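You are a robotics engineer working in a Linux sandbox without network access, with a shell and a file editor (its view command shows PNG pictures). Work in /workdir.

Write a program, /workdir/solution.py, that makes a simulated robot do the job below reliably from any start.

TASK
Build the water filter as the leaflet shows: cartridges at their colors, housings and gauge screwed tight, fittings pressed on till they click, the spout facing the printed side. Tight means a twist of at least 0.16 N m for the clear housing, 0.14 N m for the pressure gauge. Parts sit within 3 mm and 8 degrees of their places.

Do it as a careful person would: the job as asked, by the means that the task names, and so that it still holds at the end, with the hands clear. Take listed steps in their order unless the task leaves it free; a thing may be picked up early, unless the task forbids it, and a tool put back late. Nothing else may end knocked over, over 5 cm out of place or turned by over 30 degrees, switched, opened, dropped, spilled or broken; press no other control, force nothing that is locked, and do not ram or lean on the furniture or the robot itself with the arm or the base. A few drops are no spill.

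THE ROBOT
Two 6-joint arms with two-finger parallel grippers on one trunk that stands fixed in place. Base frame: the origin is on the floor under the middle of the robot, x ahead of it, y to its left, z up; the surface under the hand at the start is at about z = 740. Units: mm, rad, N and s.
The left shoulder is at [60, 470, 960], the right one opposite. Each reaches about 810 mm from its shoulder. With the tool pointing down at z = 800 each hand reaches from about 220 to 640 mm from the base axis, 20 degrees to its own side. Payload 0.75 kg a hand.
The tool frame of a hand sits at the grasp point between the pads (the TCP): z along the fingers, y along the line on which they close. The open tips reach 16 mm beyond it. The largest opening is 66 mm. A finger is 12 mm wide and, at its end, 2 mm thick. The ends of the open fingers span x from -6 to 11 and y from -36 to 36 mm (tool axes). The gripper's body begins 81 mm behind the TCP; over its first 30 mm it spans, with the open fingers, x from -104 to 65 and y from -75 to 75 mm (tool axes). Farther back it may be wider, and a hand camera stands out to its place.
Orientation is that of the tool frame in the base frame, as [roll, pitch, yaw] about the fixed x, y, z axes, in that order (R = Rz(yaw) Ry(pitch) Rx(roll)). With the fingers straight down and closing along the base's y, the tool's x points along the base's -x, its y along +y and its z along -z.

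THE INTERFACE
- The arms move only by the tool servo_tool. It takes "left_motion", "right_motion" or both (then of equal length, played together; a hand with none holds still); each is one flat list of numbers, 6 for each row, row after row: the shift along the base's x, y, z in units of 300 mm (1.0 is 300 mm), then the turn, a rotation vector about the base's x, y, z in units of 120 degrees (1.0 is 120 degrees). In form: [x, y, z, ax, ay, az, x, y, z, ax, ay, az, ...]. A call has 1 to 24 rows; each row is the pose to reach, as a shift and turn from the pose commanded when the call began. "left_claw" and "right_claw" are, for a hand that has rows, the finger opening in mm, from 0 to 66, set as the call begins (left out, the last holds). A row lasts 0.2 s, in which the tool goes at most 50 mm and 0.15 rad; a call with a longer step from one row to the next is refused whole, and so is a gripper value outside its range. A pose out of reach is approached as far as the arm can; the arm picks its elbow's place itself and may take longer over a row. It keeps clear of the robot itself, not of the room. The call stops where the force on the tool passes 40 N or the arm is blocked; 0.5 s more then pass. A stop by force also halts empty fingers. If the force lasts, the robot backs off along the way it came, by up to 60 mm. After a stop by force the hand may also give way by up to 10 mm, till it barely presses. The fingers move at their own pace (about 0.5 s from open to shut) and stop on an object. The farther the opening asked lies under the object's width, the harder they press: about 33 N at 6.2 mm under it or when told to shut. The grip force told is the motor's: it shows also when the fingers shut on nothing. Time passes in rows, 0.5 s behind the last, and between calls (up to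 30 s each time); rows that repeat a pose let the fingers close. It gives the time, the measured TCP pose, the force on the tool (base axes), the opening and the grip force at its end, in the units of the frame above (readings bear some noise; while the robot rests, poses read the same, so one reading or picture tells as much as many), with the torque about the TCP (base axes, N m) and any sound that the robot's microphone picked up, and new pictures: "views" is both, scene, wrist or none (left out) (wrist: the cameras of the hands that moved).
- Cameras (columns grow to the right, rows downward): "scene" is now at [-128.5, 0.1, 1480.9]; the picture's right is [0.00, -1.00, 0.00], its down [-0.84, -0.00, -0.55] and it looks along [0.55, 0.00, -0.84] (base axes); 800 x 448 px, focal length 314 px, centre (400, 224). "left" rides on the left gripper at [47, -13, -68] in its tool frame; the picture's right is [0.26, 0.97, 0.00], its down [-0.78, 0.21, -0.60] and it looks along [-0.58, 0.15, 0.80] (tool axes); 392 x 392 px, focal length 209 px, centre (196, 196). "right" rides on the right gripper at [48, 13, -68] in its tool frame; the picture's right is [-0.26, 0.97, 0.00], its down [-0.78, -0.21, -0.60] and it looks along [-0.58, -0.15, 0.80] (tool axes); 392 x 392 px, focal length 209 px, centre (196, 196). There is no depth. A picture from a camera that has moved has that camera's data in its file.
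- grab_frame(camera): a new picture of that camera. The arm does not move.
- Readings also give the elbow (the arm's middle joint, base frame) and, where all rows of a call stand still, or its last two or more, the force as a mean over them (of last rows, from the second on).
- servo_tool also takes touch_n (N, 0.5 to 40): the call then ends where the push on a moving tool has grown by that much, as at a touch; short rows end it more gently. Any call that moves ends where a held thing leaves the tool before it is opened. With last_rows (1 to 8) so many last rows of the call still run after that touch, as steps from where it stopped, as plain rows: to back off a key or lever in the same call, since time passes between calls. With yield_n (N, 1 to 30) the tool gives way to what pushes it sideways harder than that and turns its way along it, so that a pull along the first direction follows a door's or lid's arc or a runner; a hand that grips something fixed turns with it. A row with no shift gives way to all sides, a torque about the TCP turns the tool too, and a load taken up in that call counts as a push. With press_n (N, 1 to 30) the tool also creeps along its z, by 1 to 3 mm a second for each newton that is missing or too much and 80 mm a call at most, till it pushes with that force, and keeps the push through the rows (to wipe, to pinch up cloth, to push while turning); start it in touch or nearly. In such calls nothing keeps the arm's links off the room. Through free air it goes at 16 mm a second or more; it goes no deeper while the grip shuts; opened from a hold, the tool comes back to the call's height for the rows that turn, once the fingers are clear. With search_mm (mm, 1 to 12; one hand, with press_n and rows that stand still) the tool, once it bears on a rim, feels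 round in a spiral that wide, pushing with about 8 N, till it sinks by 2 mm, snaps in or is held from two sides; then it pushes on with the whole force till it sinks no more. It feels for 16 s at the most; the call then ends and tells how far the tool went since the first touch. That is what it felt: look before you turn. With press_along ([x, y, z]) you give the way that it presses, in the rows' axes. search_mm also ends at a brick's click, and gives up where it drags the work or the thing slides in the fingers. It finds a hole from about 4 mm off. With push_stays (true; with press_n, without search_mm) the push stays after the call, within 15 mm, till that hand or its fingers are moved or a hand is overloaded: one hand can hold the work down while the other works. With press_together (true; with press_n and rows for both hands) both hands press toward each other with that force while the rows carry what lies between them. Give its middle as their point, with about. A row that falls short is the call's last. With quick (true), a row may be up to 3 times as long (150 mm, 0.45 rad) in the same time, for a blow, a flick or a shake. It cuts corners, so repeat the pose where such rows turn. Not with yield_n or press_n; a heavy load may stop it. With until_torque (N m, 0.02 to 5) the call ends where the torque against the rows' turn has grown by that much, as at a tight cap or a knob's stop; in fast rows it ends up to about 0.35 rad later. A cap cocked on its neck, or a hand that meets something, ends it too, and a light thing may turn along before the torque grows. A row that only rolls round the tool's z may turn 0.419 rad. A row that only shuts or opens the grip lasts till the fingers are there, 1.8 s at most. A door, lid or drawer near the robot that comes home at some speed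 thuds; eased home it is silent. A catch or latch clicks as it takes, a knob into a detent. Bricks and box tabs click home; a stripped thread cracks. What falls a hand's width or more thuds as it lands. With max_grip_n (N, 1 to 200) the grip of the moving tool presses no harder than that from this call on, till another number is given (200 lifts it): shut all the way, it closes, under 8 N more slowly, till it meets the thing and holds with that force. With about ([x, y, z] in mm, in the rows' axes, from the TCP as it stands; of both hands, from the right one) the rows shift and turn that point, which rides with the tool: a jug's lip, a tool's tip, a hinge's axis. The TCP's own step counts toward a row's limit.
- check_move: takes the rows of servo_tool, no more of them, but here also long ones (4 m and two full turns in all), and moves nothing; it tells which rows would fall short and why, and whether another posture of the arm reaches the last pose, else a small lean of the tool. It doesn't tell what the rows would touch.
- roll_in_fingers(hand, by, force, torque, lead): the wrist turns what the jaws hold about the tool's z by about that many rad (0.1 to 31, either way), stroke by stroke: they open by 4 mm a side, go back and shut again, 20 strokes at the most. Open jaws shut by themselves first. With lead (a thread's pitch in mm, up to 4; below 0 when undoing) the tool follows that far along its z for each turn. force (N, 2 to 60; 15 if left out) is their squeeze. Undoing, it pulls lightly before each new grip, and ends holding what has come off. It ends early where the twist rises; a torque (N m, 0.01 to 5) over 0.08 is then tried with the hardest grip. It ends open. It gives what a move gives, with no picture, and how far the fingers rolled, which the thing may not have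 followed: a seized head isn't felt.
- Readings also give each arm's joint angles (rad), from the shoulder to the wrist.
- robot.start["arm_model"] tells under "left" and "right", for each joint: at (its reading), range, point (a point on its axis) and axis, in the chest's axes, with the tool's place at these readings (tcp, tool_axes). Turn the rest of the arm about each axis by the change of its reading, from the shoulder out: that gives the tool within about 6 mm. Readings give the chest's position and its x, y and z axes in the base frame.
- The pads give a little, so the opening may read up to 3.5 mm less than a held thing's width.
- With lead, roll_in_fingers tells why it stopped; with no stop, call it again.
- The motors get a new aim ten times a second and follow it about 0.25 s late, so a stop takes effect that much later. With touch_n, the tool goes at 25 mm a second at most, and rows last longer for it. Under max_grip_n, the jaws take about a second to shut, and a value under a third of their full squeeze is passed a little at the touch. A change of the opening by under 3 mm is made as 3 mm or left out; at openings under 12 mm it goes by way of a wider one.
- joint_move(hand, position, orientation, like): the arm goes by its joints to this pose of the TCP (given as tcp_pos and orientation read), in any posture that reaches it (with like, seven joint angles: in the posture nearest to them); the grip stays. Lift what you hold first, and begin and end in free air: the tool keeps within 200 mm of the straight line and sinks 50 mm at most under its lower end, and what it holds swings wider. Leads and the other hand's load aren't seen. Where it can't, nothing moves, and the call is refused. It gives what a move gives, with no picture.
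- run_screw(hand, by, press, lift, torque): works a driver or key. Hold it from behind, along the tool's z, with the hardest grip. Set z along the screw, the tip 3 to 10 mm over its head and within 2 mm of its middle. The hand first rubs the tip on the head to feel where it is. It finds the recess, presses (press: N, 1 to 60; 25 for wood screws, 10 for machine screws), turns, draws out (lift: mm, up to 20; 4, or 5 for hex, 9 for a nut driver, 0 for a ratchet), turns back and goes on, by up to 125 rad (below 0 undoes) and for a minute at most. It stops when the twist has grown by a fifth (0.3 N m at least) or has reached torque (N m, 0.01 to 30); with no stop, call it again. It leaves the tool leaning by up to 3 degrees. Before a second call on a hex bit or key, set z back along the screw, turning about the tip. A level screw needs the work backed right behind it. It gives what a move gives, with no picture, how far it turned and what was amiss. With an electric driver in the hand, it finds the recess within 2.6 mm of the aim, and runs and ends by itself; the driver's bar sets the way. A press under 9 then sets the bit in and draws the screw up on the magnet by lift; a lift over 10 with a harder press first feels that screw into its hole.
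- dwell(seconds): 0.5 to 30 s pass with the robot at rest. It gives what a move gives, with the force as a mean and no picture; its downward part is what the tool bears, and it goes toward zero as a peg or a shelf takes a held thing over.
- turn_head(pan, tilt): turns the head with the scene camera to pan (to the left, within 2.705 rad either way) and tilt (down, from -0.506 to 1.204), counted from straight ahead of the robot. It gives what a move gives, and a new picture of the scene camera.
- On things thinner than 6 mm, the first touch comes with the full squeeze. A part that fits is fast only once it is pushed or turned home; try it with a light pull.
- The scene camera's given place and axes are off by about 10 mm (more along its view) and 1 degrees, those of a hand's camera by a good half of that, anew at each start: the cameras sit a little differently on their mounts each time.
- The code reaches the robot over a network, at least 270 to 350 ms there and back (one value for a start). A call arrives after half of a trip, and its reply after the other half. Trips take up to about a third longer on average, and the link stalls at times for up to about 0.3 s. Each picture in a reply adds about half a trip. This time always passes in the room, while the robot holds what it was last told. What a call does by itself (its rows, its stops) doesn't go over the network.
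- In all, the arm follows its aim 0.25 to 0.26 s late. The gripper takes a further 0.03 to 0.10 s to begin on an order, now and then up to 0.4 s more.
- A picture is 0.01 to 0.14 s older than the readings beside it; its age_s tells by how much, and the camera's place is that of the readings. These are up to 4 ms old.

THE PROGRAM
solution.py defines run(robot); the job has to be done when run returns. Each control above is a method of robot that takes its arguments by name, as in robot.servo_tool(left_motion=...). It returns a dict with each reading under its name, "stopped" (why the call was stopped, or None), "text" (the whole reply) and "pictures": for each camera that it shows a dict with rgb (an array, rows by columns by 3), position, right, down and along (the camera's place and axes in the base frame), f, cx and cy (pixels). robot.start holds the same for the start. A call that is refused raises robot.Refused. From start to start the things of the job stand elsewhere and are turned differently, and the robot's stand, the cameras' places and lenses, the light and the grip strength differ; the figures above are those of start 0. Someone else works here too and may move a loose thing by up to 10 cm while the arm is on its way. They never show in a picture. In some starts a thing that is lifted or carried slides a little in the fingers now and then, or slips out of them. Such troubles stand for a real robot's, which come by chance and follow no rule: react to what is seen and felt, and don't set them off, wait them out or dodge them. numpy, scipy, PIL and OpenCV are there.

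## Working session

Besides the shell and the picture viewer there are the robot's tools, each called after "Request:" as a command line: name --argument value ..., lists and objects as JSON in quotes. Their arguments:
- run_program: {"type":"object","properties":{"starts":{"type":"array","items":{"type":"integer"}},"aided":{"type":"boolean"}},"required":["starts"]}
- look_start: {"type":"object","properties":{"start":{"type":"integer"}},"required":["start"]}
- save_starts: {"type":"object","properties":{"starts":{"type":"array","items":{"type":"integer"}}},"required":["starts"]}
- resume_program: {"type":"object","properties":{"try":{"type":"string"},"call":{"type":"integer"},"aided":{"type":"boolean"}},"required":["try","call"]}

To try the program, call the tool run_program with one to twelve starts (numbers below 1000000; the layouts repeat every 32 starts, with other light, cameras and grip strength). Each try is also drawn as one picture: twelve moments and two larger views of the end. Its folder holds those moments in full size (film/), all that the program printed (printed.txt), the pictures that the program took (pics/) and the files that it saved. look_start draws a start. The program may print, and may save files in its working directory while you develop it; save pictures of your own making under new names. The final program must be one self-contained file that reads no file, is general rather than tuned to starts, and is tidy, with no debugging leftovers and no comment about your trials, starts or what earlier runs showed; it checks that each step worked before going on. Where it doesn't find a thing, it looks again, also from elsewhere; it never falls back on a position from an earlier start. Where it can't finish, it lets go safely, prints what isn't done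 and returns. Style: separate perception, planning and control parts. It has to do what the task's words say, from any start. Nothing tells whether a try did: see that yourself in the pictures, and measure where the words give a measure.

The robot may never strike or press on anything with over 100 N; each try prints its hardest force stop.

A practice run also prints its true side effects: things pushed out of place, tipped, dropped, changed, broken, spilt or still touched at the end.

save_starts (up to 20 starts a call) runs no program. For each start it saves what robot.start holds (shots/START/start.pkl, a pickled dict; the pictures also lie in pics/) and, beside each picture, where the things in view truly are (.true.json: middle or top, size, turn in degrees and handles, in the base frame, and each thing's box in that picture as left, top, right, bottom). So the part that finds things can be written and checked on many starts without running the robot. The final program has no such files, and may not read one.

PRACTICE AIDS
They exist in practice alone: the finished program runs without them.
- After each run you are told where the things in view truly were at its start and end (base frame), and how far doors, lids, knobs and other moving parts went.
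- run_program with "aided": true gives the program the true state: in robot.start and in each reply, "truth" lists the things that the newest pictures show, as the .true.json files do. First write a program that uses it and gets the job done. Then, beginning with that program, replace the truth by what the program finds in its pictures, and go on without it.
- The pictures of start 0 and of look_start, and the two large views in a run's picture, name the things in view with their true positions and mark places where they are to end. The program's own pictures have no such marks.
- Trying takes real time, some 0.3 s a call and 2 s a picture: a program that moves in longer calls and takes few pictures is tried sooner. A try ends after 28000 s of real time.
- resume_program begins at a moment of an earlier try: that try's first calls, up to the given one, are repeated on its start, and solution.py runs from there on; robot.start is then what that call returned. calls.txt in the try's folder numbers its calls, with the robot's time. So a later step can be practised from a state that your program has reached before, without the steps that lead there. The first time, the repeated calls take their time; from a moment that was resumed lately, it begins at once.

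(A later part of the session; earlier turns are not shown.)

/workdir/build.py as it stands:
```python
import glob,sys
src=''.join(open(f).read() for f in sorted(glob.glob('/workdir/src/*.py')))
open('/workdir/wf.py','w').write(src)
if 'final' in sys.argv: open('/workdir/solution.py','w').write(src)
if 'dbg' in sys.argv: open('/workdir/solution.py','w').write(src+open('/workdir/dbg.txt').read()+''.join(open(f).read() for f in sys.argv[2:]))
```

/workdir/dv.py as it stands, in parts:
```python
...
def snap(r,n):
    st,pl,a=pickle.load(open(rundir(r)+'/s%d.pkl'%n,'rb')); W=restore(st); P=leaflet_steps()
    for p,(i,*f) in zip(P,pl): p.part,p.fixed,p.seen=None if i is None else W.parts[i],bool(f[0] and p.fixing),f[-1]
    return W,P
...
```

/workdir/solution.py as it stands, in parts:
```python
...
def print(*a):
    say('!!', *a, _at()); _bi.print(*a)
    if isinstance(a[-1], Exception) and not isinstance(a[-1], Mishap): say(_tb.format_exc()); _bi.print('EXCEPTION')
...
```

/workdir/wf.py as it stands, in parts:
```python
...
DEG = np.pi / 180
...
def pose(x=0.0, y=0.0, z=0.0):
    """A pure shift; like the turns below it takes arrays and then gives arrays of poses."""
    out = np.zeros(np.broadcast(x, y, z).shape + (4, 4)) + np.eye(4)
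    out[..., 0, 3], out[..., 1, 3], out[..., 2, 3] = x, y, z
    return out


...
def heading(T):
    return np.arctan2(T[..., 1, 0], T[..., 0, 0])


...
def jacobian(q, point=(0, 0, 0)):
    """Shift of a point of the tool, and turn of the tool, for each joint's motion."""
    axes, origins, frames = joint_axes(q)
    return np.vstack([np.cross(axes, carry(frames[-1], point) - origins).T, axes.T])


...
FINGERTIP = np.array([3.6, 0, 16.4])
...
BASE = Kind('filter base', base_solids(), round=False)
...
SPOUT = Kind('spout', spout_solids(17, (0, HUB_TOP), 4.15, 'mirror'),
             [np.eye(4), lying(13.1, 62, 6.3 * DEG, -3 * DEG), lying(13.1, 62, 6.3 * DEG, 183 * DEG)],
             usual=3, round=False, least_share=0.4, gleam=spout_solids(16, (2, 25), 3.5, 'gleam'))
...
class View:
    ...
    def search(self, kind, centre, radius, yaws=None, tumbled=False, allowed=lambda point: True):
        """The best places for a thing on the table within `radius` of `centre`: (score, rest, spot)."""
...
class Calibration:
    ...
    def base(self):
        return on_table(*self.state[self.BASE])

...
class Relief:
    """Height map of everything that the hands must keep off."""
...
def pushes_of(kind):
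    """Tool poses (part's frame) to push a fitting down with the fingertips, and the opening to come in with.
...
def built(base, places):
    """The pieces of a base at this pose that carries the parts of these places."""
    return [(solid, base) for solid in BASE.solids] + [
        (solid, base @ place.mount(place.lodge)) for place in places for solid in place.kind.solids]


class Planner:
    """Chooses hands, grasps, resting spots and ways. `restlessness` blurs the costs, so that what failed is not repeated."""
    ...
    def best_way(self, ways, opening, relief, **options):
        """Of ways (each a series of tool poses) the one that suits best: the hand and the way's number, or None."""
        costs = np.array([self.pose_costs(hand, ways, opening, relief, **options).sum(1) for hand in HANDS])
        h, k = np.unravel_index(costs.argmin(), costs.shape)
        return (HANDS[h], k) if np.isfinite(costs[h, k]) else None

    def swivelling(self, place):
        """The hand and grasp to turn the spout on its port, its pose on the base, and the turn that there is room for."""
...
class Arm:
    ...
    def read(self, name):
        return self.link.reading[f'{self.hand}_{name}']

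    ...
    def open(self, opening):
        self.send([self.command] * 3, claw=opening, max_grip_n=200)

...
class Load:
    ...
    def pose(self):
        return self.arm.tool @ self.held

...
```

```bash
cd /workdir && grep -h tighten runs/045_*/t.txt | head -12; cat > t100.py <<'E'
from dv import *
import re
np.set_printoptions(precision=2,suppress=True,linewidth=220)
def C(d): return {int(l.split()[0]):(l.split()[1],np.array(l.split()[2:],float)) for l in open(d+'/c.txt')}
X=[];Y=[];Q=[]
for d in sorted(glob.glob('runs/046_*')):
    c=C(d); L=open(d+'/t.txt').read().split('\n')
    for i,l in enumerate(L):
        if 'PRESS' in l:
            n0=int(re.search(r'\[(\d+) p',l)[1]); k=0
            while i+k+1<len(L) and (L[i+k+1].startswith('      f') or 'heard' in L[i+k+1]): k+=1
            rows=[]
            for n in range(n0+1,n0+k+1):
                if n not in c: continue
                v=c[n][1]; q=v[6:12]*DEG; J=jacobian(q); J[:3]/=1000
                rows.append((-J.T@v[12:18],(v[:6]-v[6:12])*DEG))
            if len(rows)>3:
                t,l_=map(np.array,zip(*rows)); X.append(l_-l_.mean(0)); Y.append(t-t.mean(0)); Q.append(q/DEG)
for x,y,q in list(zip(X,Y,Q))[:40]:
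    print(q.round(),'K',((x*y).sum(0)/(x*x).sum(0)).round(),'range',(np.ptp(x,axis=0)/DEG).round(1))
X=np.vstack(X);Y=np.vstack(Y)
print((X*Y).sum(0)/(X*X).sum(0),(Y*Y).sum(0)/(X*Y).sum(0))
print(np.linalg.lstsq(X,Y,rcond=None)[0].round())
E
python3 t100.py
```

```text
    tighten True tw 0.42 M 0.64 turn 4.8 total 2.99 [528 p74 1191s]
    tighten True tw 0.40 M 0.67 turn 2.3 total 3.03 [1081 p142 2313s]
    tighten True tw 0.43 M 0.62 turn 14.1 total 2.96 [1234 p154 2896s]
    tighten True tw 0.43 M 0.72 turn 11.8 total 3.01 [1441 p170 3573s]
    tighten True tw 0.41 M 0.53 turn 6.6 total 3.02 [503 p69 1170s]
    tighten True tw 0.39 M 0.6 turn 8.8 total 2.98 [1180 p161 2597s]
    tighten True tw 0.38 M 0.58 turn 5.8 total 3.03 [1368 p173 3195s]
    tighten True tw 0.41 M 0.67 turn 8.3 total 2.98 [1538 p185 3760s]
    tighten True tw 0.38 M 0.58 turn 4.9 total 2.99 [591 p76 1373s]
    tighten True tw 0.39 M 0.61 turn 8.7 total 3.01 [1166 p141 2630s]
    tighten True tw 0.41 M 0.57 turn 8.3 total 3.02 [1362 p157 3266s]
    tighten True tw 0.43 M 0.49 turn 13.9 total 2.96 [1534 p169 3885s]
[-31.  40.  89. -49.  53. 115.] K [194. 221. 452.  63.  63.  32.] range [0.8 3.3 1.3 3.9 0.5 0.5]
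[-33.  35. 100. -64.  39. 113.] K [ 10. 216. 443.  65.  58. -17.] range [0.2 3.2 1.3 3.2 0.5 0.4]
[-33.  35.  99. -59.  40. 113.] K [174. 211. 345.  58. 118.  25.] range [1.2 2.9 1.7 3.2 0.2 0.7]
[-36.  32. 106. -73.  27. 113.] K [207. 211. 353.  54. 107.  13.] range [0.5 3.7 2.1 2.4 0.7 1.1]
[-32.  36.  99. -64.  42. 114.] K [-103.  274.  381.  104.  202.   17.] range [0.5 2.2 1.9 1.7 0.2 0.4]
[-32.  35.  99. -60.  41. 113.] K [196. 230. 351.  55. 164.   7.] range [1.2 2.6 1.1 3.5 0.5 0.7]
[  35.   28.  114.   75.   42. -124.] K [ -8. 189. 538.  58.  73.  -2.] range [0.4 3.  1.1 3.2 0.9 0.4]
[  35.   28.  113.   70.   43. -123.] K [143. 202. 464.  73.  72.  12.] range [1.2 2.6 1.1 2.5 0.5 1.1]
[  36.   28.  112.   69.   43. -123.] K [118. 243. 368.  77.  30.   8.] range [0.2 3.1 1.8 2.8 0.6 1.3]
[  34.   29.  113.   75.   44. -125.] K [ 46. 215. 422.  79. -93.  18.] range [0.7 3.  1.8 2.9 0.4 0.5]
[  34.   28.  113.   70.   44. -123.] K [117. 216. 511.  73.  69.  21.] range [1.2 2.5 1.1 3.  1.  0.8]
[ 44.  58.  53.  41.  64. -97.] K [-222.  279.  539.   74.  555.   62.] range [0.6 4.1 1.7 4.1 0.7 0.3]
[ 45.  59.  50.  38.  66. -97.] K [140. 230. 326.  62. 380.  24.] range [1.9 3.4 1.3 3.9 0.5 0.6]
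[ 45.  58.  51.  38.  65. -97.] K [104. 242. 376.  56. 204.  35.] range [0.3 3.8 1.5 3.  0.8 0.4]
[ 43.  60.  50.  44.  67. -98.] K [111. 251. 379.  90. 321.  23.] range [0.9 2.7 1.3 2.1 0.5 0.3]
[ 44.  58.  51.  35.  67. -98.] K [-67. -55. -88. -20. 201.  19.] range [2.4 4.4 1.1 5.1 0.7 1. ]
[  54.   32.  106.   89.   18. -111.] K [-371.  181.  307.   22.  125.   -1.] range [0.1 3.4 1.4 2.3 0.6 1.8]
[  54.   32.  106.   87.   19. -113.] K [186. 200. 333.  29. 109.   6.] range [1.  4.3 2.6 4.3 0.8 3.3]
[  54.   32.  106.   86.   19. -111.] K [118. 191. 318.  54. -16.  10.] range [0.5 4.3 2.6 2.2 0.4 2.3]
[  53.   33.  106.   92.   22. -114.] K [218. 181. 334.  38.  41.   2.] range [0.4 4.3 2.6 2.1 0.4 2. ]
[  53.   32.  106.   87.   20. -113.] K [161. 200. 342.  35.  87.   5.] range [1.2 3.4 2.  3.2 0.9 1.7]
[-27.  26. 120. -80.  33. 131.] K [446. 184. 523.  55.  75.  11.] range [0.2 2.4 0.7 2.  0.9 0.6]
[-27.  25. 119. -75.  33. 131.] K [143. 203. 415.  61.  72.  36.] range [1.  3.3 1.8 3.9 1.2 0.9]
[-28.  26. 119. -76.  32. 132.] K [ 89. 193. 318.  59.  18.  18.] range [0.5 3.5 1.9 3.1 0.7 0.7]
[-26.  26. 120. -80.  35. 132.] K [205. 177. 423.  53.  -1.  -0.] range [0.5 3.3 1.8 3.4 0.5 1.3]
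[-27.  25. 119. -75.  34. 131.] K [182. 204. 308.  57. 145.  18.] range [1.6 3.  1.8 3.  1.  1.3]
[  35.   23.  124.   74.   38. -129.] K [182. 200. 302.  62. 104.   7.] range [0.3 2.5 1.2 2.1 1.2 0.5]
[  36.   23.  124.   72.   36. -128.] K [134. 200. 367.  59. 116.  24.] range [1.  2.8 1.5 3.1 1.2 1.4]
[  37.   23.  124.   73.   35. -129.] K [ 94. 222. 405.  71.  33.   9.] range [0.4 3.  1.5 2.8 0.7 0.9]
[  33.   28.  116.   61.   48. -128.] K [ 71. 202. 383. 103.  88.  42.] range [0.9 2.3 1.4 1.8 0.3 0.3]
[  36.   23.  125.   73.   37. -130.] K [131. 220. 360.  64. 157.  17.] range [1.2 2.7 1.2 2.4 1.1 1.4]
[ 48.  58.  52.  42.  51. -83.] K [180. 252. 394.  71. 371.   7.] range [0.4 2.4 1.2 2.1 0.3 0.2]
[ 51.  51.  67.  46.  31. -71.] K [ 64. 218. 423.  45. 142.   1.] range [0.2 4.2 1.6 2.4 1.4 1.2]
[ 48.  57.  54.  43.  49. -82.] K [178. 204. 216.  72. 198.  15.] range [0.9 2.4 1.5 1.7 0.3 0.9]
[ 49.  57.  54.  41.  48. -81.] K [115. 220. 206.  59.  53.  11.] range [0.6 3.9 2.4 2.2 1.2 1.6]
[ 47.  58.  55.  49.  48. -83.] K [ 91. 269. 212.  98. 200.  -2.] range [0.4 1.6 1.6 0.8 0.3 0.2]
[ 50.  52.  66.  44.  33. -72.] K [ 46. 255. 480.  85. 378.  17.] range [0.9 2.8 1.5 1.5 0.6 0.7]
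[-28.  42.  84. -50.  58. 114.] K [124. 238. 462.  68. 195.  27.] range [1.  2.9 1.2 3.7 0.4 0.4]
[-29.  37.  96. -65.  44. 113.] K [125. 224. 399.  68.  86.  -7.] range [0.2 3.4 1.4 3.7 0.5 0.6]
[-29.  37.  95. -60.  46. 112.] K [203. 218. 456.  60.  69.  21.] range [1.1 2.8 1.1 3.5 0.2 0.3]
[107.93 202.9  353.42  53.65 117.56   9.61] [339.84 231.44 420.73  74.27 369.77  37.65]
[[120.  67.  15. -13. -27.  -4.]
 [ 41. 133.  89.  15.  10.   2.]
 [-67. 149. 195. -24.  -2.  -2.]
 [ -4.  -2.   7.  56.   0.   5.]
 [  5.  42.  27.  -4. 128.   1.]
 [ 15.   8.  27.  38.  10.   9.]]
```

```bash
cd /workdir && cat > t101.py <<'E'
from dv import *
import re
from scipy.optimize import least_squares
np.set_printoptions(precision=2,suppress=True,linewidth=220)
def C(d): return {int(l.split()[0]):(l.split()[1],np.array(l.split()[2:],float)) for l in open(d+'/c.txt')}
S=[]
for d in sorted(glob.glob('runs/046_*')):
    c=C(d); L=open(d+'/t.txt').read().split('\n')
    for i,l in enumerate(L):
        if 'PRESS' in l:
            n0=int(re.search(r'\[(\d+) p',l)[1]); k=0
            while i+k+1<len(L) and (L[i+k+1].startswith('      f') or 'heard' in L[i+k+1]): k+=1
            rows=[c[n][1] for n in range(n0+1,n0+k+1) if n in c]
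            if len(rows)>4:
                rows=np.array(rows); t=np.arange(len(rows))-(len(rows)-1)/2
                slope=lambda y:(t@y)/(t@t)
                q=rows[len(rows)//2,6:12]*DEG
                if abs(slope(rows[:,7]-rows[:,1]))>.3: S.append((jacobian(q,FINGERTIP)[:3].T/1000,slope(rows[:,:6]-rows[:,6:12])*DEG,slope(rows[:,12:15]),slope(rows[:,15:18]),l.split('}')[0][10:],q))
print(len(S))
# 1: force from the reading
for j in range(6):
    x=np.array([(J@-F)[j] for J,l,F,M,*_ in S]); y=np.array([l[j] for J,l,*_ in S]); print(j+1,'K',(x@x)/(x@y),'resid deg',np.std(y-x*(x@y)/(x@x))/DEG,'rms',np.sqrt(np.mean(y*y))/DEG)
print('M slope rms',np.sqrt(np.mean(np.square([s[3] for s in S]),0)))
# 2: equilibrium only
def res(p):
    K=np.r_[np.exp(p[0]),215,np.exp(p[1:4]),10.4]; out=[]
    for J,l,*_ in S:
        A=(J/K[:,None])[:5]; F=np.linalg.lstsq(A,l[:5],rcond=None)[0]; out.append((l[:5]-A@F)/DEG)
    return np.ravel(out)
r=least_squares(res,np.log([150,380,60,130]),loss='soft_l1',f_scale=.03); print(np.exp(r.x),res(r.x).reshape(-1,5).std(0))
E
python3 t101.py; grep -n "STIFFNESS" src/*.py
```

```text
37
1 K 196.26036308049697 resid deg 0.10245831547038912 rms 0.1706514193041489
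2 K 235.87982009201545 resid deg 0.15300076078247973 rms 0.49863562446735565
3 K 396.5950436450183 resid deg 0.06656577871237826 rms 0.25245577941265507
4 K 72.50874122671375 resid deg 0.21219762504582332 rms 0.4930656607913586
5 K 265.21082302172636 resid deg 0.06141228222103938 rms 0.0946349898801427
6 K -10.328530786845016 resid deg 0.09330346993794489 rms 0.1034591002521905
M slope rms [0.05 0.06 0.05]
[262.17 388.78  66.82 193.94] [0.03 0.02 0.06 0.04 0.03]
src/40_control.py:34:STIFFNESS = np.array([43, 265, 227, 10.4, 37.1, 10.4])
src/40_control.py:179:        lead = jacobian(q, point)[:3].T @ force / 1000 / STIFFNESS
src/40_control.py:184:        return STIFFNESS[5] * (self.command - self.q - self.edge(self.q, EVERY_JOINT))[5]
src/40_control.py:264:        start, lift, stops = self.tool, jacobian(self.q, PAD)[:3].T @ (0, 0, 5) / 1000 / STIFFNESS, 0
src/40_control.py:271:                lead = (lead + 0.5 * (q - self.q)).clip(-HAUL_TORQUES / STIFFNESS, HAUL_TORQUES / STIFFNESS)
src/50_job.py:578:            arm.roll((SCREW_TORQUE - arm.twisting()) / STIFFNESS[5] + 0.4 * DEG, 0.02)
```

```bash
cd /workdir && sed -n '/\[167 p35/,/\[231 p43/p' runs/046_start91/t.txt | cut -c1-170; cat t87.py; cat sim.py; cat dv.py | head -60
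```

```text
STEP spout    [167 p35 590s]
    base p36 share 0.98 n180 moved [ 0.  0. -0.] est-true [-5.2  0.7] 0.3
    refine p37 spout r5 ok share 0.65 n135 [ 401.9 -123.3] rest 1 notruth
  pick spout right cost 11.9 grasp 25 w 34 lean 12>12 to [ 447.2 -159.6] rest 1 [174 p37 608s]
    refine p38 spout r5 ok share 0.59 n119 [ 401.  -121.2] rest 1 notruth
    glide left 0.5 [-0.4  0.8 -0.5  0.1 -0.1  0.2] F 0.3 [186 p38 624s]
    gripped w 33.3 err [-0.1 -0.2  0.2  0.1 -0.1 -0.3] q [ 46.  41.  88. -15.  47. -86.] [188 p38 626s]
    held p39 spout share 0.65 n126 [-0.  -1.9  1.6  0.4 -0.4 -0. ] notruth
    glide left -0.4 [-0.3 -0.6  0.4 -0.  -0.1 -0.1] F -0.3 [196 p39 639s]
STEP spout    [199 p39 642s]
    base p40 share 0.98 n180 moved [ 0.  0. -0.] est-true [-5.2  0.7] 0.3
    refine p41 spout r5 ok share 0.62 n127 [ 401.4 -123.2] rest 1 notruth
  pick spout right cost 11.9 grasp 25 w 34 lean 12>12 to [ 447.2 -159.6] rest 1 [206 p41 659s]
    refine p42 spout r5 ok share 0.60 n119 [ 398.5 -118.8] rest 1 notruth
    glide left -0.0 [-0.2  0.7  0.   0.3 -0.1 -0. ] F -1.6 [217 p42 673s]
    gripped w 33.3 err [-0.2  1.2  0.7  0.3 -0.1  0.2] q [ 46.  41.  88. -16.  47. -86.] [218 p42 675s]
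    held p43 spout share 0.68 n138 [ 0.3 -4.1 -1.4 -0.3 -1.7 -0. ] notruth
    glide left 0.1 [-0.4 -0.1 -0.1  0.   0.1 -0.2] F -0.2 [228 p43 687s]
STEP spout    [231 p43 690s]
from dv import *
W,P=snap('045_start73',1633); pl=Planner(W); place=P[-1]; th=W.loose(SPOUT)[0]
print(th.spot[:2,3],heading(th.spot)/DEG, W.base.pose[:2,3],heading(W.base.pose)/DEG)
kind=SPOUT; around=pl.relief(th); G=grasps_of(kind)
picks,skew=pl.pick_costs(th,around)
seats=kind.alike(W.base.pose@place.mount(place.release))
ins=pl.grasp_costs(kind,seats,around,lean_weight=4.0,rise=place.entry-place.release+20); ins[...,[not g.final for g in G]]=np.inf
print(picks.shape,ins.shape)
for h in range(2):
  for g in range(len(G)):
    if np.isfinite(ins[:,h,g]).any(): print(HANDS[h],g,'ins',ins[:,h,g].min(),'pick',picks[:,h,g].min())
m=pl.transfer(th,place,PARKED); print(m.hand,m.cost,m.rest,m.target[:2,3],heading(m.target@inverse(kind.rests[1]))/DEG)
th.pose=m.target
picks,skew=pl.pick_costs(th,around)
for h in range(2):
  for g in range(len(G)):
    if np.isfinite(ins[:,h,g]).any() and np.isfinite(picks[:,h,g]).any(): 
        tool=G[g].tool; over=raised(seats[0],place.entry-place.release+15)
        r=pl.route(HANDS[h],*W.calibration.joints(HANDS[h],np.array([th.pose,over])@tool),around,G[g].width,carry(inverse(tool),kind.skin))
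        print('at target',HANDS[h],g,'ins',ins[:,h,g].min(),'pick',picks[:,h,g].min(),'route',r is not None, W.calibration.joints(HANDS[h],np.array([th.pose,over])@tool)/DEG)
m=pl.transfer(th,place,PARKED); print(m.hand,m.cost,m.rest,m.target[:2,3])
from dv import *
import json
from types import SimpleNamespace as NS
LAY=pickle.load(open('layouts.pkl','rb'))
def fill(W,s):
    if s==13: [t for t in W.parts if t.kind is SPOUT][0].pose=None
    T=[t for f in glob.glob(f'runs/03*_start{s}/p00*.pkl') for t in pickle.load(open(f,'rb'))[0].get('truth',[])]
    if s==13: T=[t for l in data(13)[2:] for t in l['o']['truth']]
    for th in W.missing():
        for t in truths({'truth':T},th.kind):
            if all(o.pose is None or length(o.spot[:2,3]-t['centre'][:2])>25 for o in W.parts):
                th.rest=int(th.kind.usual>1); th.pose=on_table(*t['centre'][:2],t['yaw']*DEG)@th.kind.rests[th.rest]; th.doubt=3; break
class Sim(Job):
    def __init__(s,W):
        s.world=W; s.planner=Planner(W); s.places=leaflet_steps(); s.link=NS(clicked=False); s.log=[]; s.n=0
        s.arms={h:NS(hand=h,q=PARKED[h],width=66) for h in HANDS}
        for a in s.arms.values(): a.follow=lambda way,claw=None,a=a: setattr(a,'q',way[-1])
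    def posture(s,h,T):
        q=s.world.calibration.joints(h,T)
        if not ((q>JOINT_LOW)&(q<JOINT_HIGH)).all(): raise Mishap('reach')
        return q
    def survey(s): return True
    def take_stock(s): s.recover()
    def recover(s):
        for a in s.arms.values():
            try: s.park(a)
            except Mishap: s.log.append('NOPARK'); a.q=PARKED[a.hand]
    def park(s,a):
        if not s.is_parked(a): s.travel(a,PARKED[a.hand])
    def scout(s,t,m):
        q=s.planner.lookout(m.hand,t.pose@m.turn@m.grasp.tool,t)
        if q is None: s.log.append('nolook:'+t.kind.name)
        else: s.travel(s.use(m.hand),q,66)
    def pick(s,t,m):
        a=s.use(m.hand); T=t.pose@m.turn@m.grasp.tool
        s.travel(a,s.posture(m.hand,raised(backed(T,HOVER),4)),m.grasp.opening); a.q=s.posture(m.hand,T); a.width=m.grasp.width; s.n+=1
        s.log.append('%s:%s%.0f>%s'%(t.kind.name.split()[-1][:4],m.hand[0],m.cost,m.rest)); return Load(a,t,m.grasp,inverse(m.grasp.tool))
    def put_down(s,l,T,rest):
        a=l.arm; s.travel(a,s.posture(a.hand,raised(l.tool_for(T),20)),load=l); l.thing.pose,l.thing.rest=T,rest
        sp=l.thing.spot; l.thing.pose=on_table(*sp[:2,3],heading(sp))@l.thing.kind.rests[rest]; a.q=s.posture(a.hand,backed(l.tool_for(T),HOVER)); a.width=l.grasp.opening
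    def insert(s,l,p,turn):
        a=l.arm; s.travel(a,s.posture(a.hand,raised(l.tool_for(s.opening_of(p)@turn),15)),load=l)
        p.part,l.thing.mount=l.thing,p.seat; s.world.move_base(0,0); a.width=l.grasp.opening
        a.q=s.posture(a.hand,backed(l.tool_for(s.world.base.pose@p.mount(p.release)@turn),HOVER))
    def get_rid_of(s,l): pass
    def draw_out(s,l): pass
    def drag(s,way,h,g): s.world.move_base(0,0,way[-1]); s.log.append('drag')
    def verify(s,p):
        p.seen=True
        if len(s.planner.outlooks(carry(p.part.pose,p.kind.middle),200,35*DEG,2))<2: s.log.append('NOVIEW')
    def press_with_fingertips(s,p):
        tools,op=pushes_of(p.kind); p.fixed=True
        if s.planner.best_way(p.part.pose@tools[:,None],op,s.planner.relief(p.part),lean_weight=3.0) is None: s.log.append('NOPUSH')
    def true_up(s,p):
        p.fixed=True
        for e in (-6,6):
            p.part.mount=p.seat@rot_z(e*DEG); f=s.planner.swivelling(p)
            s.log.append('NOTRUE' if f is None else 'q2=%.0f/%.0f'%(s.posture(f[0],s.world.base.pose@f[2]@f[1].tool)[1]/DEG,f[3]/DEG))
    def screw(s,p):
        h,op=SCREW_GRIPS[p.kind]; f=s.planner.screwing(carry(s.world.base.pose,(*p.xy,h)),op,s.planner.relief(p.part))
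        if f is None: raise Mishap('no screw')
        p.fixed=True; p.part.mount=p.seat; s.world.move_base(0,0); s.log.append('s%d'%((f[2]-f[1])/DEG))
def world(n):
    W=restore(pickle.loads(pickle.dumps(LAY[n]))); fill(W,n); return W
if __name__=='__main__':
    for n in map(int,sys.argv[1:]):
        t0=time.time(); W=world(n); print('==',n,[t.kind.name for t in W.missing()]); j=Sim(W); j.run(); print('  ',j.n,' '.join(j.log),'%.0fs'%(time.time()-t0),flush=True)
import os,pickle,glob,time,sys
os.system('python3 /workdir/build.py')
from wf import *
np.set_printoptions(precision=2,suppress=True,linewidth=170)
def data(s): return pickle.load(open(glob.glob(f'/workdir/runs/02[34]_start{s}/log.pkl')[0],'rb'))
def campose(p): return frame(np.array([p['right'],p['down'],p['along']]).T,p['position'])
def tr(L,name): return [t for t in L[2]['o']['truth'] if t['name']==name]
def draw(view,items,z=2,rot=False,txt=''):
    "items: (solids,T,others)"
    im=cv2.resize(view.image[:,:,::-1].clip(0,255).astype(np.uint8),None,fx=z,fy=z,interpolation=cv2.INTER_CUBIC)
    for solids,T,oth in items:
        P,px,n,st=view.outline(solids,T,oth)
        if not len(P): continue
        d,c=view.edge_offsets(px,n,st,2.5)
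        for p,g in zip(px,(abs(d)<1)&(c>.2)): cv2.circle(im,tuple(int(round(v)) for v in (p+.5)*z-.5),1 if z>1.4 else 0,(0,255,0) if g else (0,0,255),-1)
    if rot: im=im[::-1,::-1].copy()
    cv2.putText(im,txt,(4,14),0,.45,(0,255,255)); return im
def sheet(ims,cols,out='/workdir/v/a.png'):
    ims=list(ims)
    while len(ims)%cols: ims.append(np.zeros_like(ims[0]))
    cv2.imwrite(out,np.vstack([np.hstack(ims[i:i+cols]) for i in range(0,len(ims),cols)]))
def getcal(s):
    cal=Calibration.__new__(Calibration); cal.state,cal.covariance,cal.mounts=pickle.load(open('/workdir/cals.pkl','rb'))[s]; return cal
def sview(cal,L):
    p=L[2]['o']['pictures']['scene']; v=View(p,cal.scene_camera(p))
    v.wood=np.median(v.colours[v.mask([(box((350,700),(-450,450),(739,740),'wood'),np.eye(4))])],0); return v
def restore(st):
    W=World.__new__(World); c=W.calibration=Calibration.__new__(Calibration); c.state,c.covariance,c.mounts=st['cal']
    W.table=Thing(TABLE,st['table']); W.leaflet=Thing(LEAFLET,st['leaflet']); W.base=Thing(BASE,st['base']); W.refuted=[]; W.wood=st['wood']; W.tumbled=st.get('tumbled',False)
    W.parts=[Thing(k,*p) for k,p in zip(PARTS,st['parts'])]; return W
def rundir(r): return glob.glob('/workdir/runs/%s'%(r if '_' in str(r) else '%03d_*'%int(r)))[0]
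def pic(r,n):
    o,st=pickle.load(open(rundir(r)+'/p%03d.pkl'%n,'rb')); W=restore(st); return W,W.view(o,list(o['pictures'])[0]),o
def snap(r,n):
    st,pl,a=pickle.load(open(rundir(r)+'/s%d.pkl'%n,'rb')); W=restore(st); P=leaflet_steps()
    for p,(i,*f) in zip(P,pl): p.part,p.fixed,p.seen=None if i is None else W.parts[i],bool(f[0] and p.fixing),f[-1]
    return W,P
def park(h): return PARKED[h]

def wrapped(angle): return (angle + np.pi) % (2 * np.pi) - np.pi
def crop(v,items,centre,half=40,z=5,txt=''):
    im=draw(v,items,z); p=((v.pixel(np.asarray(centre,float))+.5)*z).astype(int); h=half*z
    im=cv2.copyMakeBorder(im,h,h,h,h,0); p=p.clip(0,np.array(im.shape[1::-1])-2*h)
    c=im[p[1]:p[1]+2*h,p[0]:p[0]+2*h].copy()
    if v.size[0]<500: c=c[::-1,::-1].copy()
    cv2.putText(c,txt,(2,12),0,.42,(0,255,255)); return c
def truths(o,kind): return [t for t in o['truth'] if t['name']=={'blue cap':'blue centering cap','spout':'chrome spout'}.get(kind.name,kind.name)]
```

```bash
cd /workdir && sed -i "s/snap('045_start73',1633)/snap(sys.argv[1],int(sys.argv[2]))/" t87.py && python3 t87.py 046_start91 199; echo; python3 t87.py 045_start73 1633
```

```text
[ 400.16 -119.46] 140.10572887079658 [482.82 302.65] 91.3387449269174
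(1, 2, 102) (1, 2, 102)
left 7 ins 4.058928107113609 pick inf
left 8 ins 4.9819018848348 pick inf
left 9 ins 6.000327944808483 pick inf
left 21 ins 4.090987207620189 pick inf
left 22 ins 5.0219718528542145 pick inf
left 23 ins 6.04751688132292 pick inf
left 35 ins 4.142198491094299 pick inf
left 36 ins 5.086857116121262 pick inf
left 37 ins 6.124568868574901 pick 2.548643952307576
left 42 ins 4.226680342470292 pick inf
left 43 ins 5.1963509361335705 pick inf
left 44 ins 4.386914234296282 pick inf
left 45 ins 5.391027095954055 pick inf
left 46 ins 5.299578500566651 pick inf
left 47 ins 6.301486271228365 pick inf
left 81 ins 4.554443785376134 pick inf
left 82 ins 5.477864771338979 pick inf
left 83 ins 6.4966263124626815 pick inf
left 8.871522759920538 None [523.91 427.65] 94.33874492691741
at target left 7 ins 4.058928107113609 pick 1.167708184734696 route True [[ 11.47  50.08  74.72 -41.3   81.05 131.32]
 [ 11.49  47.19  74.93 -41.05  83.1  129.57]]
at target left 8 ins 4.9819018848348 pick 1.4123999948877042 route True [[ 12.73  52.65  72.43 -44.45  84.88 132.75]
 [ 12.74  49.68  72.88 -44.32  86.71 131.01]]
at target left 9 ins 6.000327944808483 pick 1.6811393719473973 route True [[ 13.85  55.36  70.02 -47.51  88.74 133.81]
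 [ 13.86  52.3   70.74 -47.49  90.35 132.1 ]]
at target left 21 ins 4.090987207620189 pick 1.2000369090300138 route True [[ 12.85  44.35  86.77 -48.83  69.09 127.9 ]
 [ 12.87  41.26  86.96 -48.04  71.05 125.63]]
at target left 22 ins 5.0219718528542145 pick 1.4527487505298342 route True [[ 14.33  46.46  85.68 -52.48  72.45 130.84]
 [ 14.34  43.29  86.08 -51.82  74.18 128.59]]
at target left 23 ins 6.04751688132292 pick 1.7286062895544572 route True [[ 15.64  48.76  84.42 -55.85  75.96 133.36]
 [ 15.66  45.5   85.06 -55.34  77.47 131.16]]
at target left 35 ins 4.142198491094299 pick 1.2517733537276612 route True [[ 13.19  39.15  97.87 -58.19  57.21 125.96]
 [ 13.21  35.81  98.05 -56.53  58.95 122.85]]
at target left 36 ins 5.086857116121262 pick 1.5181801167275317 route True [[ 14.84  40.95  97.76 -62.79  60.41 130.7 ]
 [ 14.85  37.51  98.15 -61.3   61.88 127.65]]
at target left 37 ins 6.124568868574901 pick 1.8061967928817804 route True [[ 16.32  42.99  97.4  -66.84  63.94 134.85]
 [ 16.34  39.45  98.02 -65.57  65.16 131.91]]
at target left 42 ins 4.226680342470292 pick 1.3373130129837887 route True [[ 12.18  34.59 107.76 -70.52  45.61 126.09]
 [ 12.19  30.95 107.94 -67.43  46.9  121.64]]
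at target left 43 ins 5.1963509361335705 pick 1.62876141889011 route True [[ 13.89  36.18 108.51 -76.74  49.1  133.1 ]
 [ 13.9   32.4  108.9  -73.94  50.   128.82]]
at target left 44 ins 4.386914234296282 pick 1.5000025406089699 route True [[  9.5   30.85 116.04 -87.73  34.72 129.67]
 [  9.51  26.88 116.23 -82.31  35.1  123.08]]
at target left 45 ins 5.391027095954055 pick 1.8255272411086838 route True [[ 11.1   32.31 117.54 -96.25  39.14 139.34]
 [ 11.11  28.16 117.95 -91.63  38.93 133.41]]
at target left 46 ins 5.299578500566651 pick 2.4157490679164146 route True [[   5.01   28.14  122.18 -113.11   25.27  139.66]
 [   5.03   23.87  122.37 -104.62   24.    130.34]]
at target left 47 ins 6.301486271228365 pick 2.7374749237928317 route True [[   6.21   29.54  124.28 -123.35   31.53  150.96]
 [   6.23   25.04  124.7  -117.31   29.52  143.98]]
at target left 81 ins 4.554443785376134 pick 1.6632491634628954 route True [[ -21.52   49.03   76.67   40.78   79.04 -130.33]
 [ -21.52   46.12   76.87   40.47   81.07 -128.51]]
at target left 82 ins 5.477864771338979 pick 1.9083906957838264 route True [[ -22.83   51.51   74.59   43.99   82.77 -131.99]
 [ -22.82   48.52   75.03   43.8    84.59 -130.18]]
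at target left 83 ins 6.4966263124626815 pick 2.177467109842659 route True [[ -23.98   54.14   72.38   47.09   86.55 -133.29]
 [ -23.98   51.05   73.08   47.01   88.15 -131.52]]
left 5.389199532497992 None [523.91 427.65]

[ 369.79 -164.  ] -80.1086756530321 [386.13 119.62] 91.28515646894911
(1, 2, 102) (1, 2, 102)
left 7 ins 4.1411333151223495 pick inf
left 8 ins 5.080391085950887 pick inf
left 9 ins 6.112422231931071 pick inf
left 21 ins 4.224824175121596 pick inf
left 22 ins 5.184852450487912 pick inf
left 23 ins 6.234050649423778 pick inf
left 35 ins 5.575409426667242 pick inf
left 36 ins 5.368496617565613 pick inf
left 37 ins 6.444705348881916 pick inf
left 12.018536580374082 1 [427.79 500.39] 40.00000000000001
at target left 9 ins 6.112422231931071 pick 2.082478467879913 route True [[ 19.88  49.36  83.48 -27.33  84.41   0.58]
 [ -8.94  36.12 104.75 -62.41  66.08 139.96]]
at target left 23 ins 6.234050649423778 pick 0.8530034416717299 route True [[ 15.24  50.95  77.98 -17.98  88.8  -13.47]
 [ -9.23  31.1  115.85 -76.1   55.47 142.78]]
at target left 37 ins 6.444705348881916 pick 1.700261047728977 route True [[ 10.8   54.69  70.76  -9.55  96.18 -25.82]
 [-11.57  26.84 125.64 -94.9   46.24 148.91]]
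left 7.1196572478064715 None [427.34 244.58]
```

```bash
cd /workdir && cat > t102.py <<'E'
from dv import *
for s,n in ((35,216),(37,193),(38,208)):
    W,P=snap('046_start%d'%s,n); pl=Planner(W); place=P[-1]
    print(s,'base',W.base.pose[:2,3],heading(W.base.pose)/DEG,'turn_left',place.turn_left/DEG)
    tools,op=pushes_of(SPOUT)
    for name,pieces in (('virtual+loose',W.pieces([place.part])+built(W.base.pose,P[:-1])),('virtual only',W.leaflet.pieces+built(W.base.pose,P[:-1])),('seated',W.leaflet.pieces+[(s_,W.base.pose) for s_ in BASE.solids]+[(s_,W.base.pose@p.seat) for p in P[:-1] for s_ in p.kind.solids])):
        R=Relief(pieces); pl.relief=lambda *a:R
        print('  ',name,'swivel',pl.swivelling(place) is not None,'push',pl.best_way(place.part.pose@tools[:,None],op,R,lean_weight=3.0))
E
python3 t102.py
```

```text
35 base [326.44  53.11] 101.04952031143962 turn_left 7.053141225598377
   virtual+loose swivel False push None
   virtual only swivel True push ('left', np.int64(0))
   seated swivel True push ('left', np.int64(0))
37 base [496.77 248.36] 66.17489188519961 turn_left 5.048813572522719
   virtual+loose swivel False push None
   virtual only swivel True push ('left', np.int64(7))
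   seated swivel True push ('left', np.int64(7))
38 base [331.6   22.39] 75.82221688449317 turn_left -3.299753716034381
   virtual+loose swivel False push ('left', np.int64(0))
   virtual only swivel True push ('left', np.int64(0))
   seated swivel True push ('left', np.int64(0))
```

```bash
cd /workdir && grep -H "does not go on" runs/03[89]_*/t.txt runs/04[0-5]_*/t.txt | cut -c1-110 | awk -F'[' '{print $1}' | uniq -c; sed -n 24,116p src/12_parts.py; sed -n 136,198p src/12_parts.py
```

```text
      1 runs/038_start62/t.txt:!! Mishap: the blue cap of stage 3 does not go on 
      1 runs/042_start32/t.txt:!! Mishap: the black cartridge of stage 2 does not go on 
      1 runs/042_start48/t.txt:!! Mishap: the blue cap of stage 1 does not go on 
     10 runs/045_start92/t.txt:!! Mishap: the clear housing of stage 3 does not go on 
def upturned(height):
    return pose(z=height) @ rot_x(np.pi)


@dataclass(eq=False)
class Kind:
    """A sort of thing. Its frame has z up and its origin under its axis, as it sits in the filter.

    `rests` are its poses on the table, upright first; beyond the `usual` number it is in them only after a tumble.
    `hollow` tells ends apart that have one outline: two radii, and how much darker the first is at least at the open end.
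    """
    name: str
    solids: list
    rests: list = field(default_factory=lambda: [np.eye(4)])
    usual: int = 1
    round: bool = True
    least_share: float = 0.55
    gleam: list = None
    hollow: tuple = None
    reversible: bool = False

    def look(self, rest):
        """The solids that show in a picture: of a mirror lying on the table only what reflects the room."""
        return self.gleam if self.gleam and rest else self.solids

    def least_score(self, rest):
        """How well the colours match at the least where the thing really is; a standing mirror looks like the table."""
        return 0.1 if self.gleam and not rest else 0.27

    @cached_property
    def vertices(self):
        return np.vstack([solid.vertices for solid in self.solids])

    @cached_property
    def skin(self):
        return surface_points(self.solids, 10)

    @cached_property
    def height(self):
        return self.vertices[:, 2].max()

    @cached_property
    def radius(self):
        return length(self.vertices[:, :2]).max()

    @cached_property
    def middle(self):
        return np.array([0, 0, self.height / 2])

    def flipped(self, T):
        """The pose T turned end over end."""
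        return T @ upturned(self.height)

    def alike(self, T, count=24):
        """All poses that put this sort of thing into the same space as T does."""
        return T[..., None, :, :] @ rot_z(np.linspace(0, 2 * np.pi, count if self.round else 1, endpoint=False))

    @cached_property
    def turns(self):
        """All turns that make no difference to it."""
        return np.concatenate([self.alike(T) for T in [np.eye(4)] + [self.flipped(np.eye(4))] * self.reversible])

    def yaws(self, rest):
        """The turns on the table that look different."""
        if self.round and abs(rest[2, 2]) > 0.99:
            return np.zeros(1)
        extent = length(carry(rest, self.vertices)[:, :2]).max()
        return np.linspace(0, 2 * np.pi, 4 * int(2 + extent / 9), endpoint=False)


def cartridge(colour):
    return Kind(colour + ' cartridge', [drum(19.8, 0, 90, colour, 1), drum(7, 90, 90.05, 'mask', sharp=False)],
                [np.eye(4), lying(19.8, 45)], reversible=True)


BASE = Kind('filter base', base_solids(), round=False)
SEAL = Kind('rubber seal', ring_solids(15, 6.5, 0, 9, 'black', 1.2), [np.eye(4), lying(15, 4.5)], reversible=True)
CAP = Kind('blue cap', [drum(23.5, 0, 9, 'blue', 1), drum(11, 9, 17, 'blue')], [np.eye(4), lying(23.5, 4.5), upturned(17)],
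           hollow=(18.5, 12.3, 0.12))
CARTRIDGES = [cartridge(colour) for colour in ('white', 'black', 'orange')]
RED_CAP = Kind('red port cap', [drum(10, 0, 19, 'red', 1.5)], [np.eye(4), lying(10, 9.5), upturned(19)], hollow=(2.5, 7, 0.22))
KNOB = Kind('green flow knob', [drum(15.8, 0, 22, 'green', 1.5)], [np.eye(4), lying(15.8, 11), upturned(22)],
            hollow=(2.5, 8, 0.22))
GAUGE = Kind('pressure gauge', [drum(9.7, 0, 18.5, 'brass'), drum(20, 18.5, 32.4, 'black', 1), drum(18, 32.4, 32.5, 'white'),
                                drum(4.8, -0.05, 0, 'black')],
             [np.eye(4), lying(20, 20), lying(17, 18.5, -32 * DEG), upturned(32.5)])
ELBOW = Kind('inlet elbow', [drum(10.6, 0, 29.7, 'grey', 1), rod(7, (0, 20.7), (23.8, 20.7), 'grey', 1.1),
                             rod(5.5, (23.8, 20.7), (27.7, 20.7), 'blue')],
             [np.eye(4), lying(10.6, 15, roll=-9 * DEG), lying(10.6, 15, roll=189 * DEG), upturned(29.7)], usual=3, round=False)
HOUSING = Kind('clear housing', ring_solids(28.8, 26.4, 0, 17.8, 'white')
               + [drum(28, 17.8, 108, 'clear'), drum(28.8, 108, 130.8, 'white', 1.5)],
               [np.eye(4), lying(28.8, 65.4), upturned(130.8)], usual=2)
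SPOUT = Kind('spout', spout_solids(17, (0, HUB_TOP), 4.15, 'mirror'),
    rest: int = 0
    doubt: float = 0.0
    mount: np.ndarray = None

    @property
    def spot(self):
        """Its place on the table: the frame that its rest pose is given in."""
        return on_table(*self.pose[:2, 3]) if self.rest is None else self.pose @ inverse(self.kind.rests[self.rest])

    @property
    def pieces(self):
        return [(solid, self.pose) for solid in self.kind.solids]


@dataclass(eq=False)
class Place:
    """Where a part belongs on the base, and how it is fixed there.

    The heights are those of its lower end: where it meets the base, where it is let go, where it lodges by itself.
    """
    kind: Kind
    xy: tuple
    entry: float
    release: float
    lodge: float
    fixing: str = ''
    yaw: float = 0.0
    part: Thing = None
    fixed: bool = False
    seen: bool = False
    pressed: bool = False

    @property
    def done(self):
        return self.seen and (self.fixed or not self.fixing)

    @property
    def seat(self):
        return self.mount(PLATE_TOP if self.fixed else self.lodge)

    @property
    def turn_left(self):
        """By how much the part still has to be turned to face the right way."""
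        return between(self.part.mount, self.seat)[5]

    def mount(self, z):
        return pose(*self.xy, z) @ rot_z(self.yaw)

    def __str__(self):
        return self.kind.name + (f' of stage {POSTS.index(self.xy) + 1}' if self.xy in POSTS else '')


def leaflet_steps():
    """The places in the order of the leaflet."""
    return ([Place(ELBOW, PORTS[0], PORT_TOP, 27, 27, 'press', np.pi),
             Place(RED_CAP, PORTS[2], PORT_TOP, 27, 27, 'press'),
             Place(KNOB, PORTS[3], PORT_TOP, 27, 27, 'press'),
             Place(GAUGE, PORTS[1], PORT_TOP, 32, 31, 'screw')]
            + [Place(SEAL, post, POST_TOP - 2, 56, BOSS_TOP) for post in POSTS]
            + [Place(kind, post, POST_TOP, 51, 49) for post, kind in zip(POSTS, CARTRIDGES)]
            + [Place(CAP, post, 139, 135, 133.5) for post in POSTS]
            + [Place(HOUSING, post, 143, 37, 35.5, 'screw') for post in POSTS]
            + [Place(SPOUT, PORTS[4], PORT_TOP, 29, 27, 'press', -np.pi / 2)])
```

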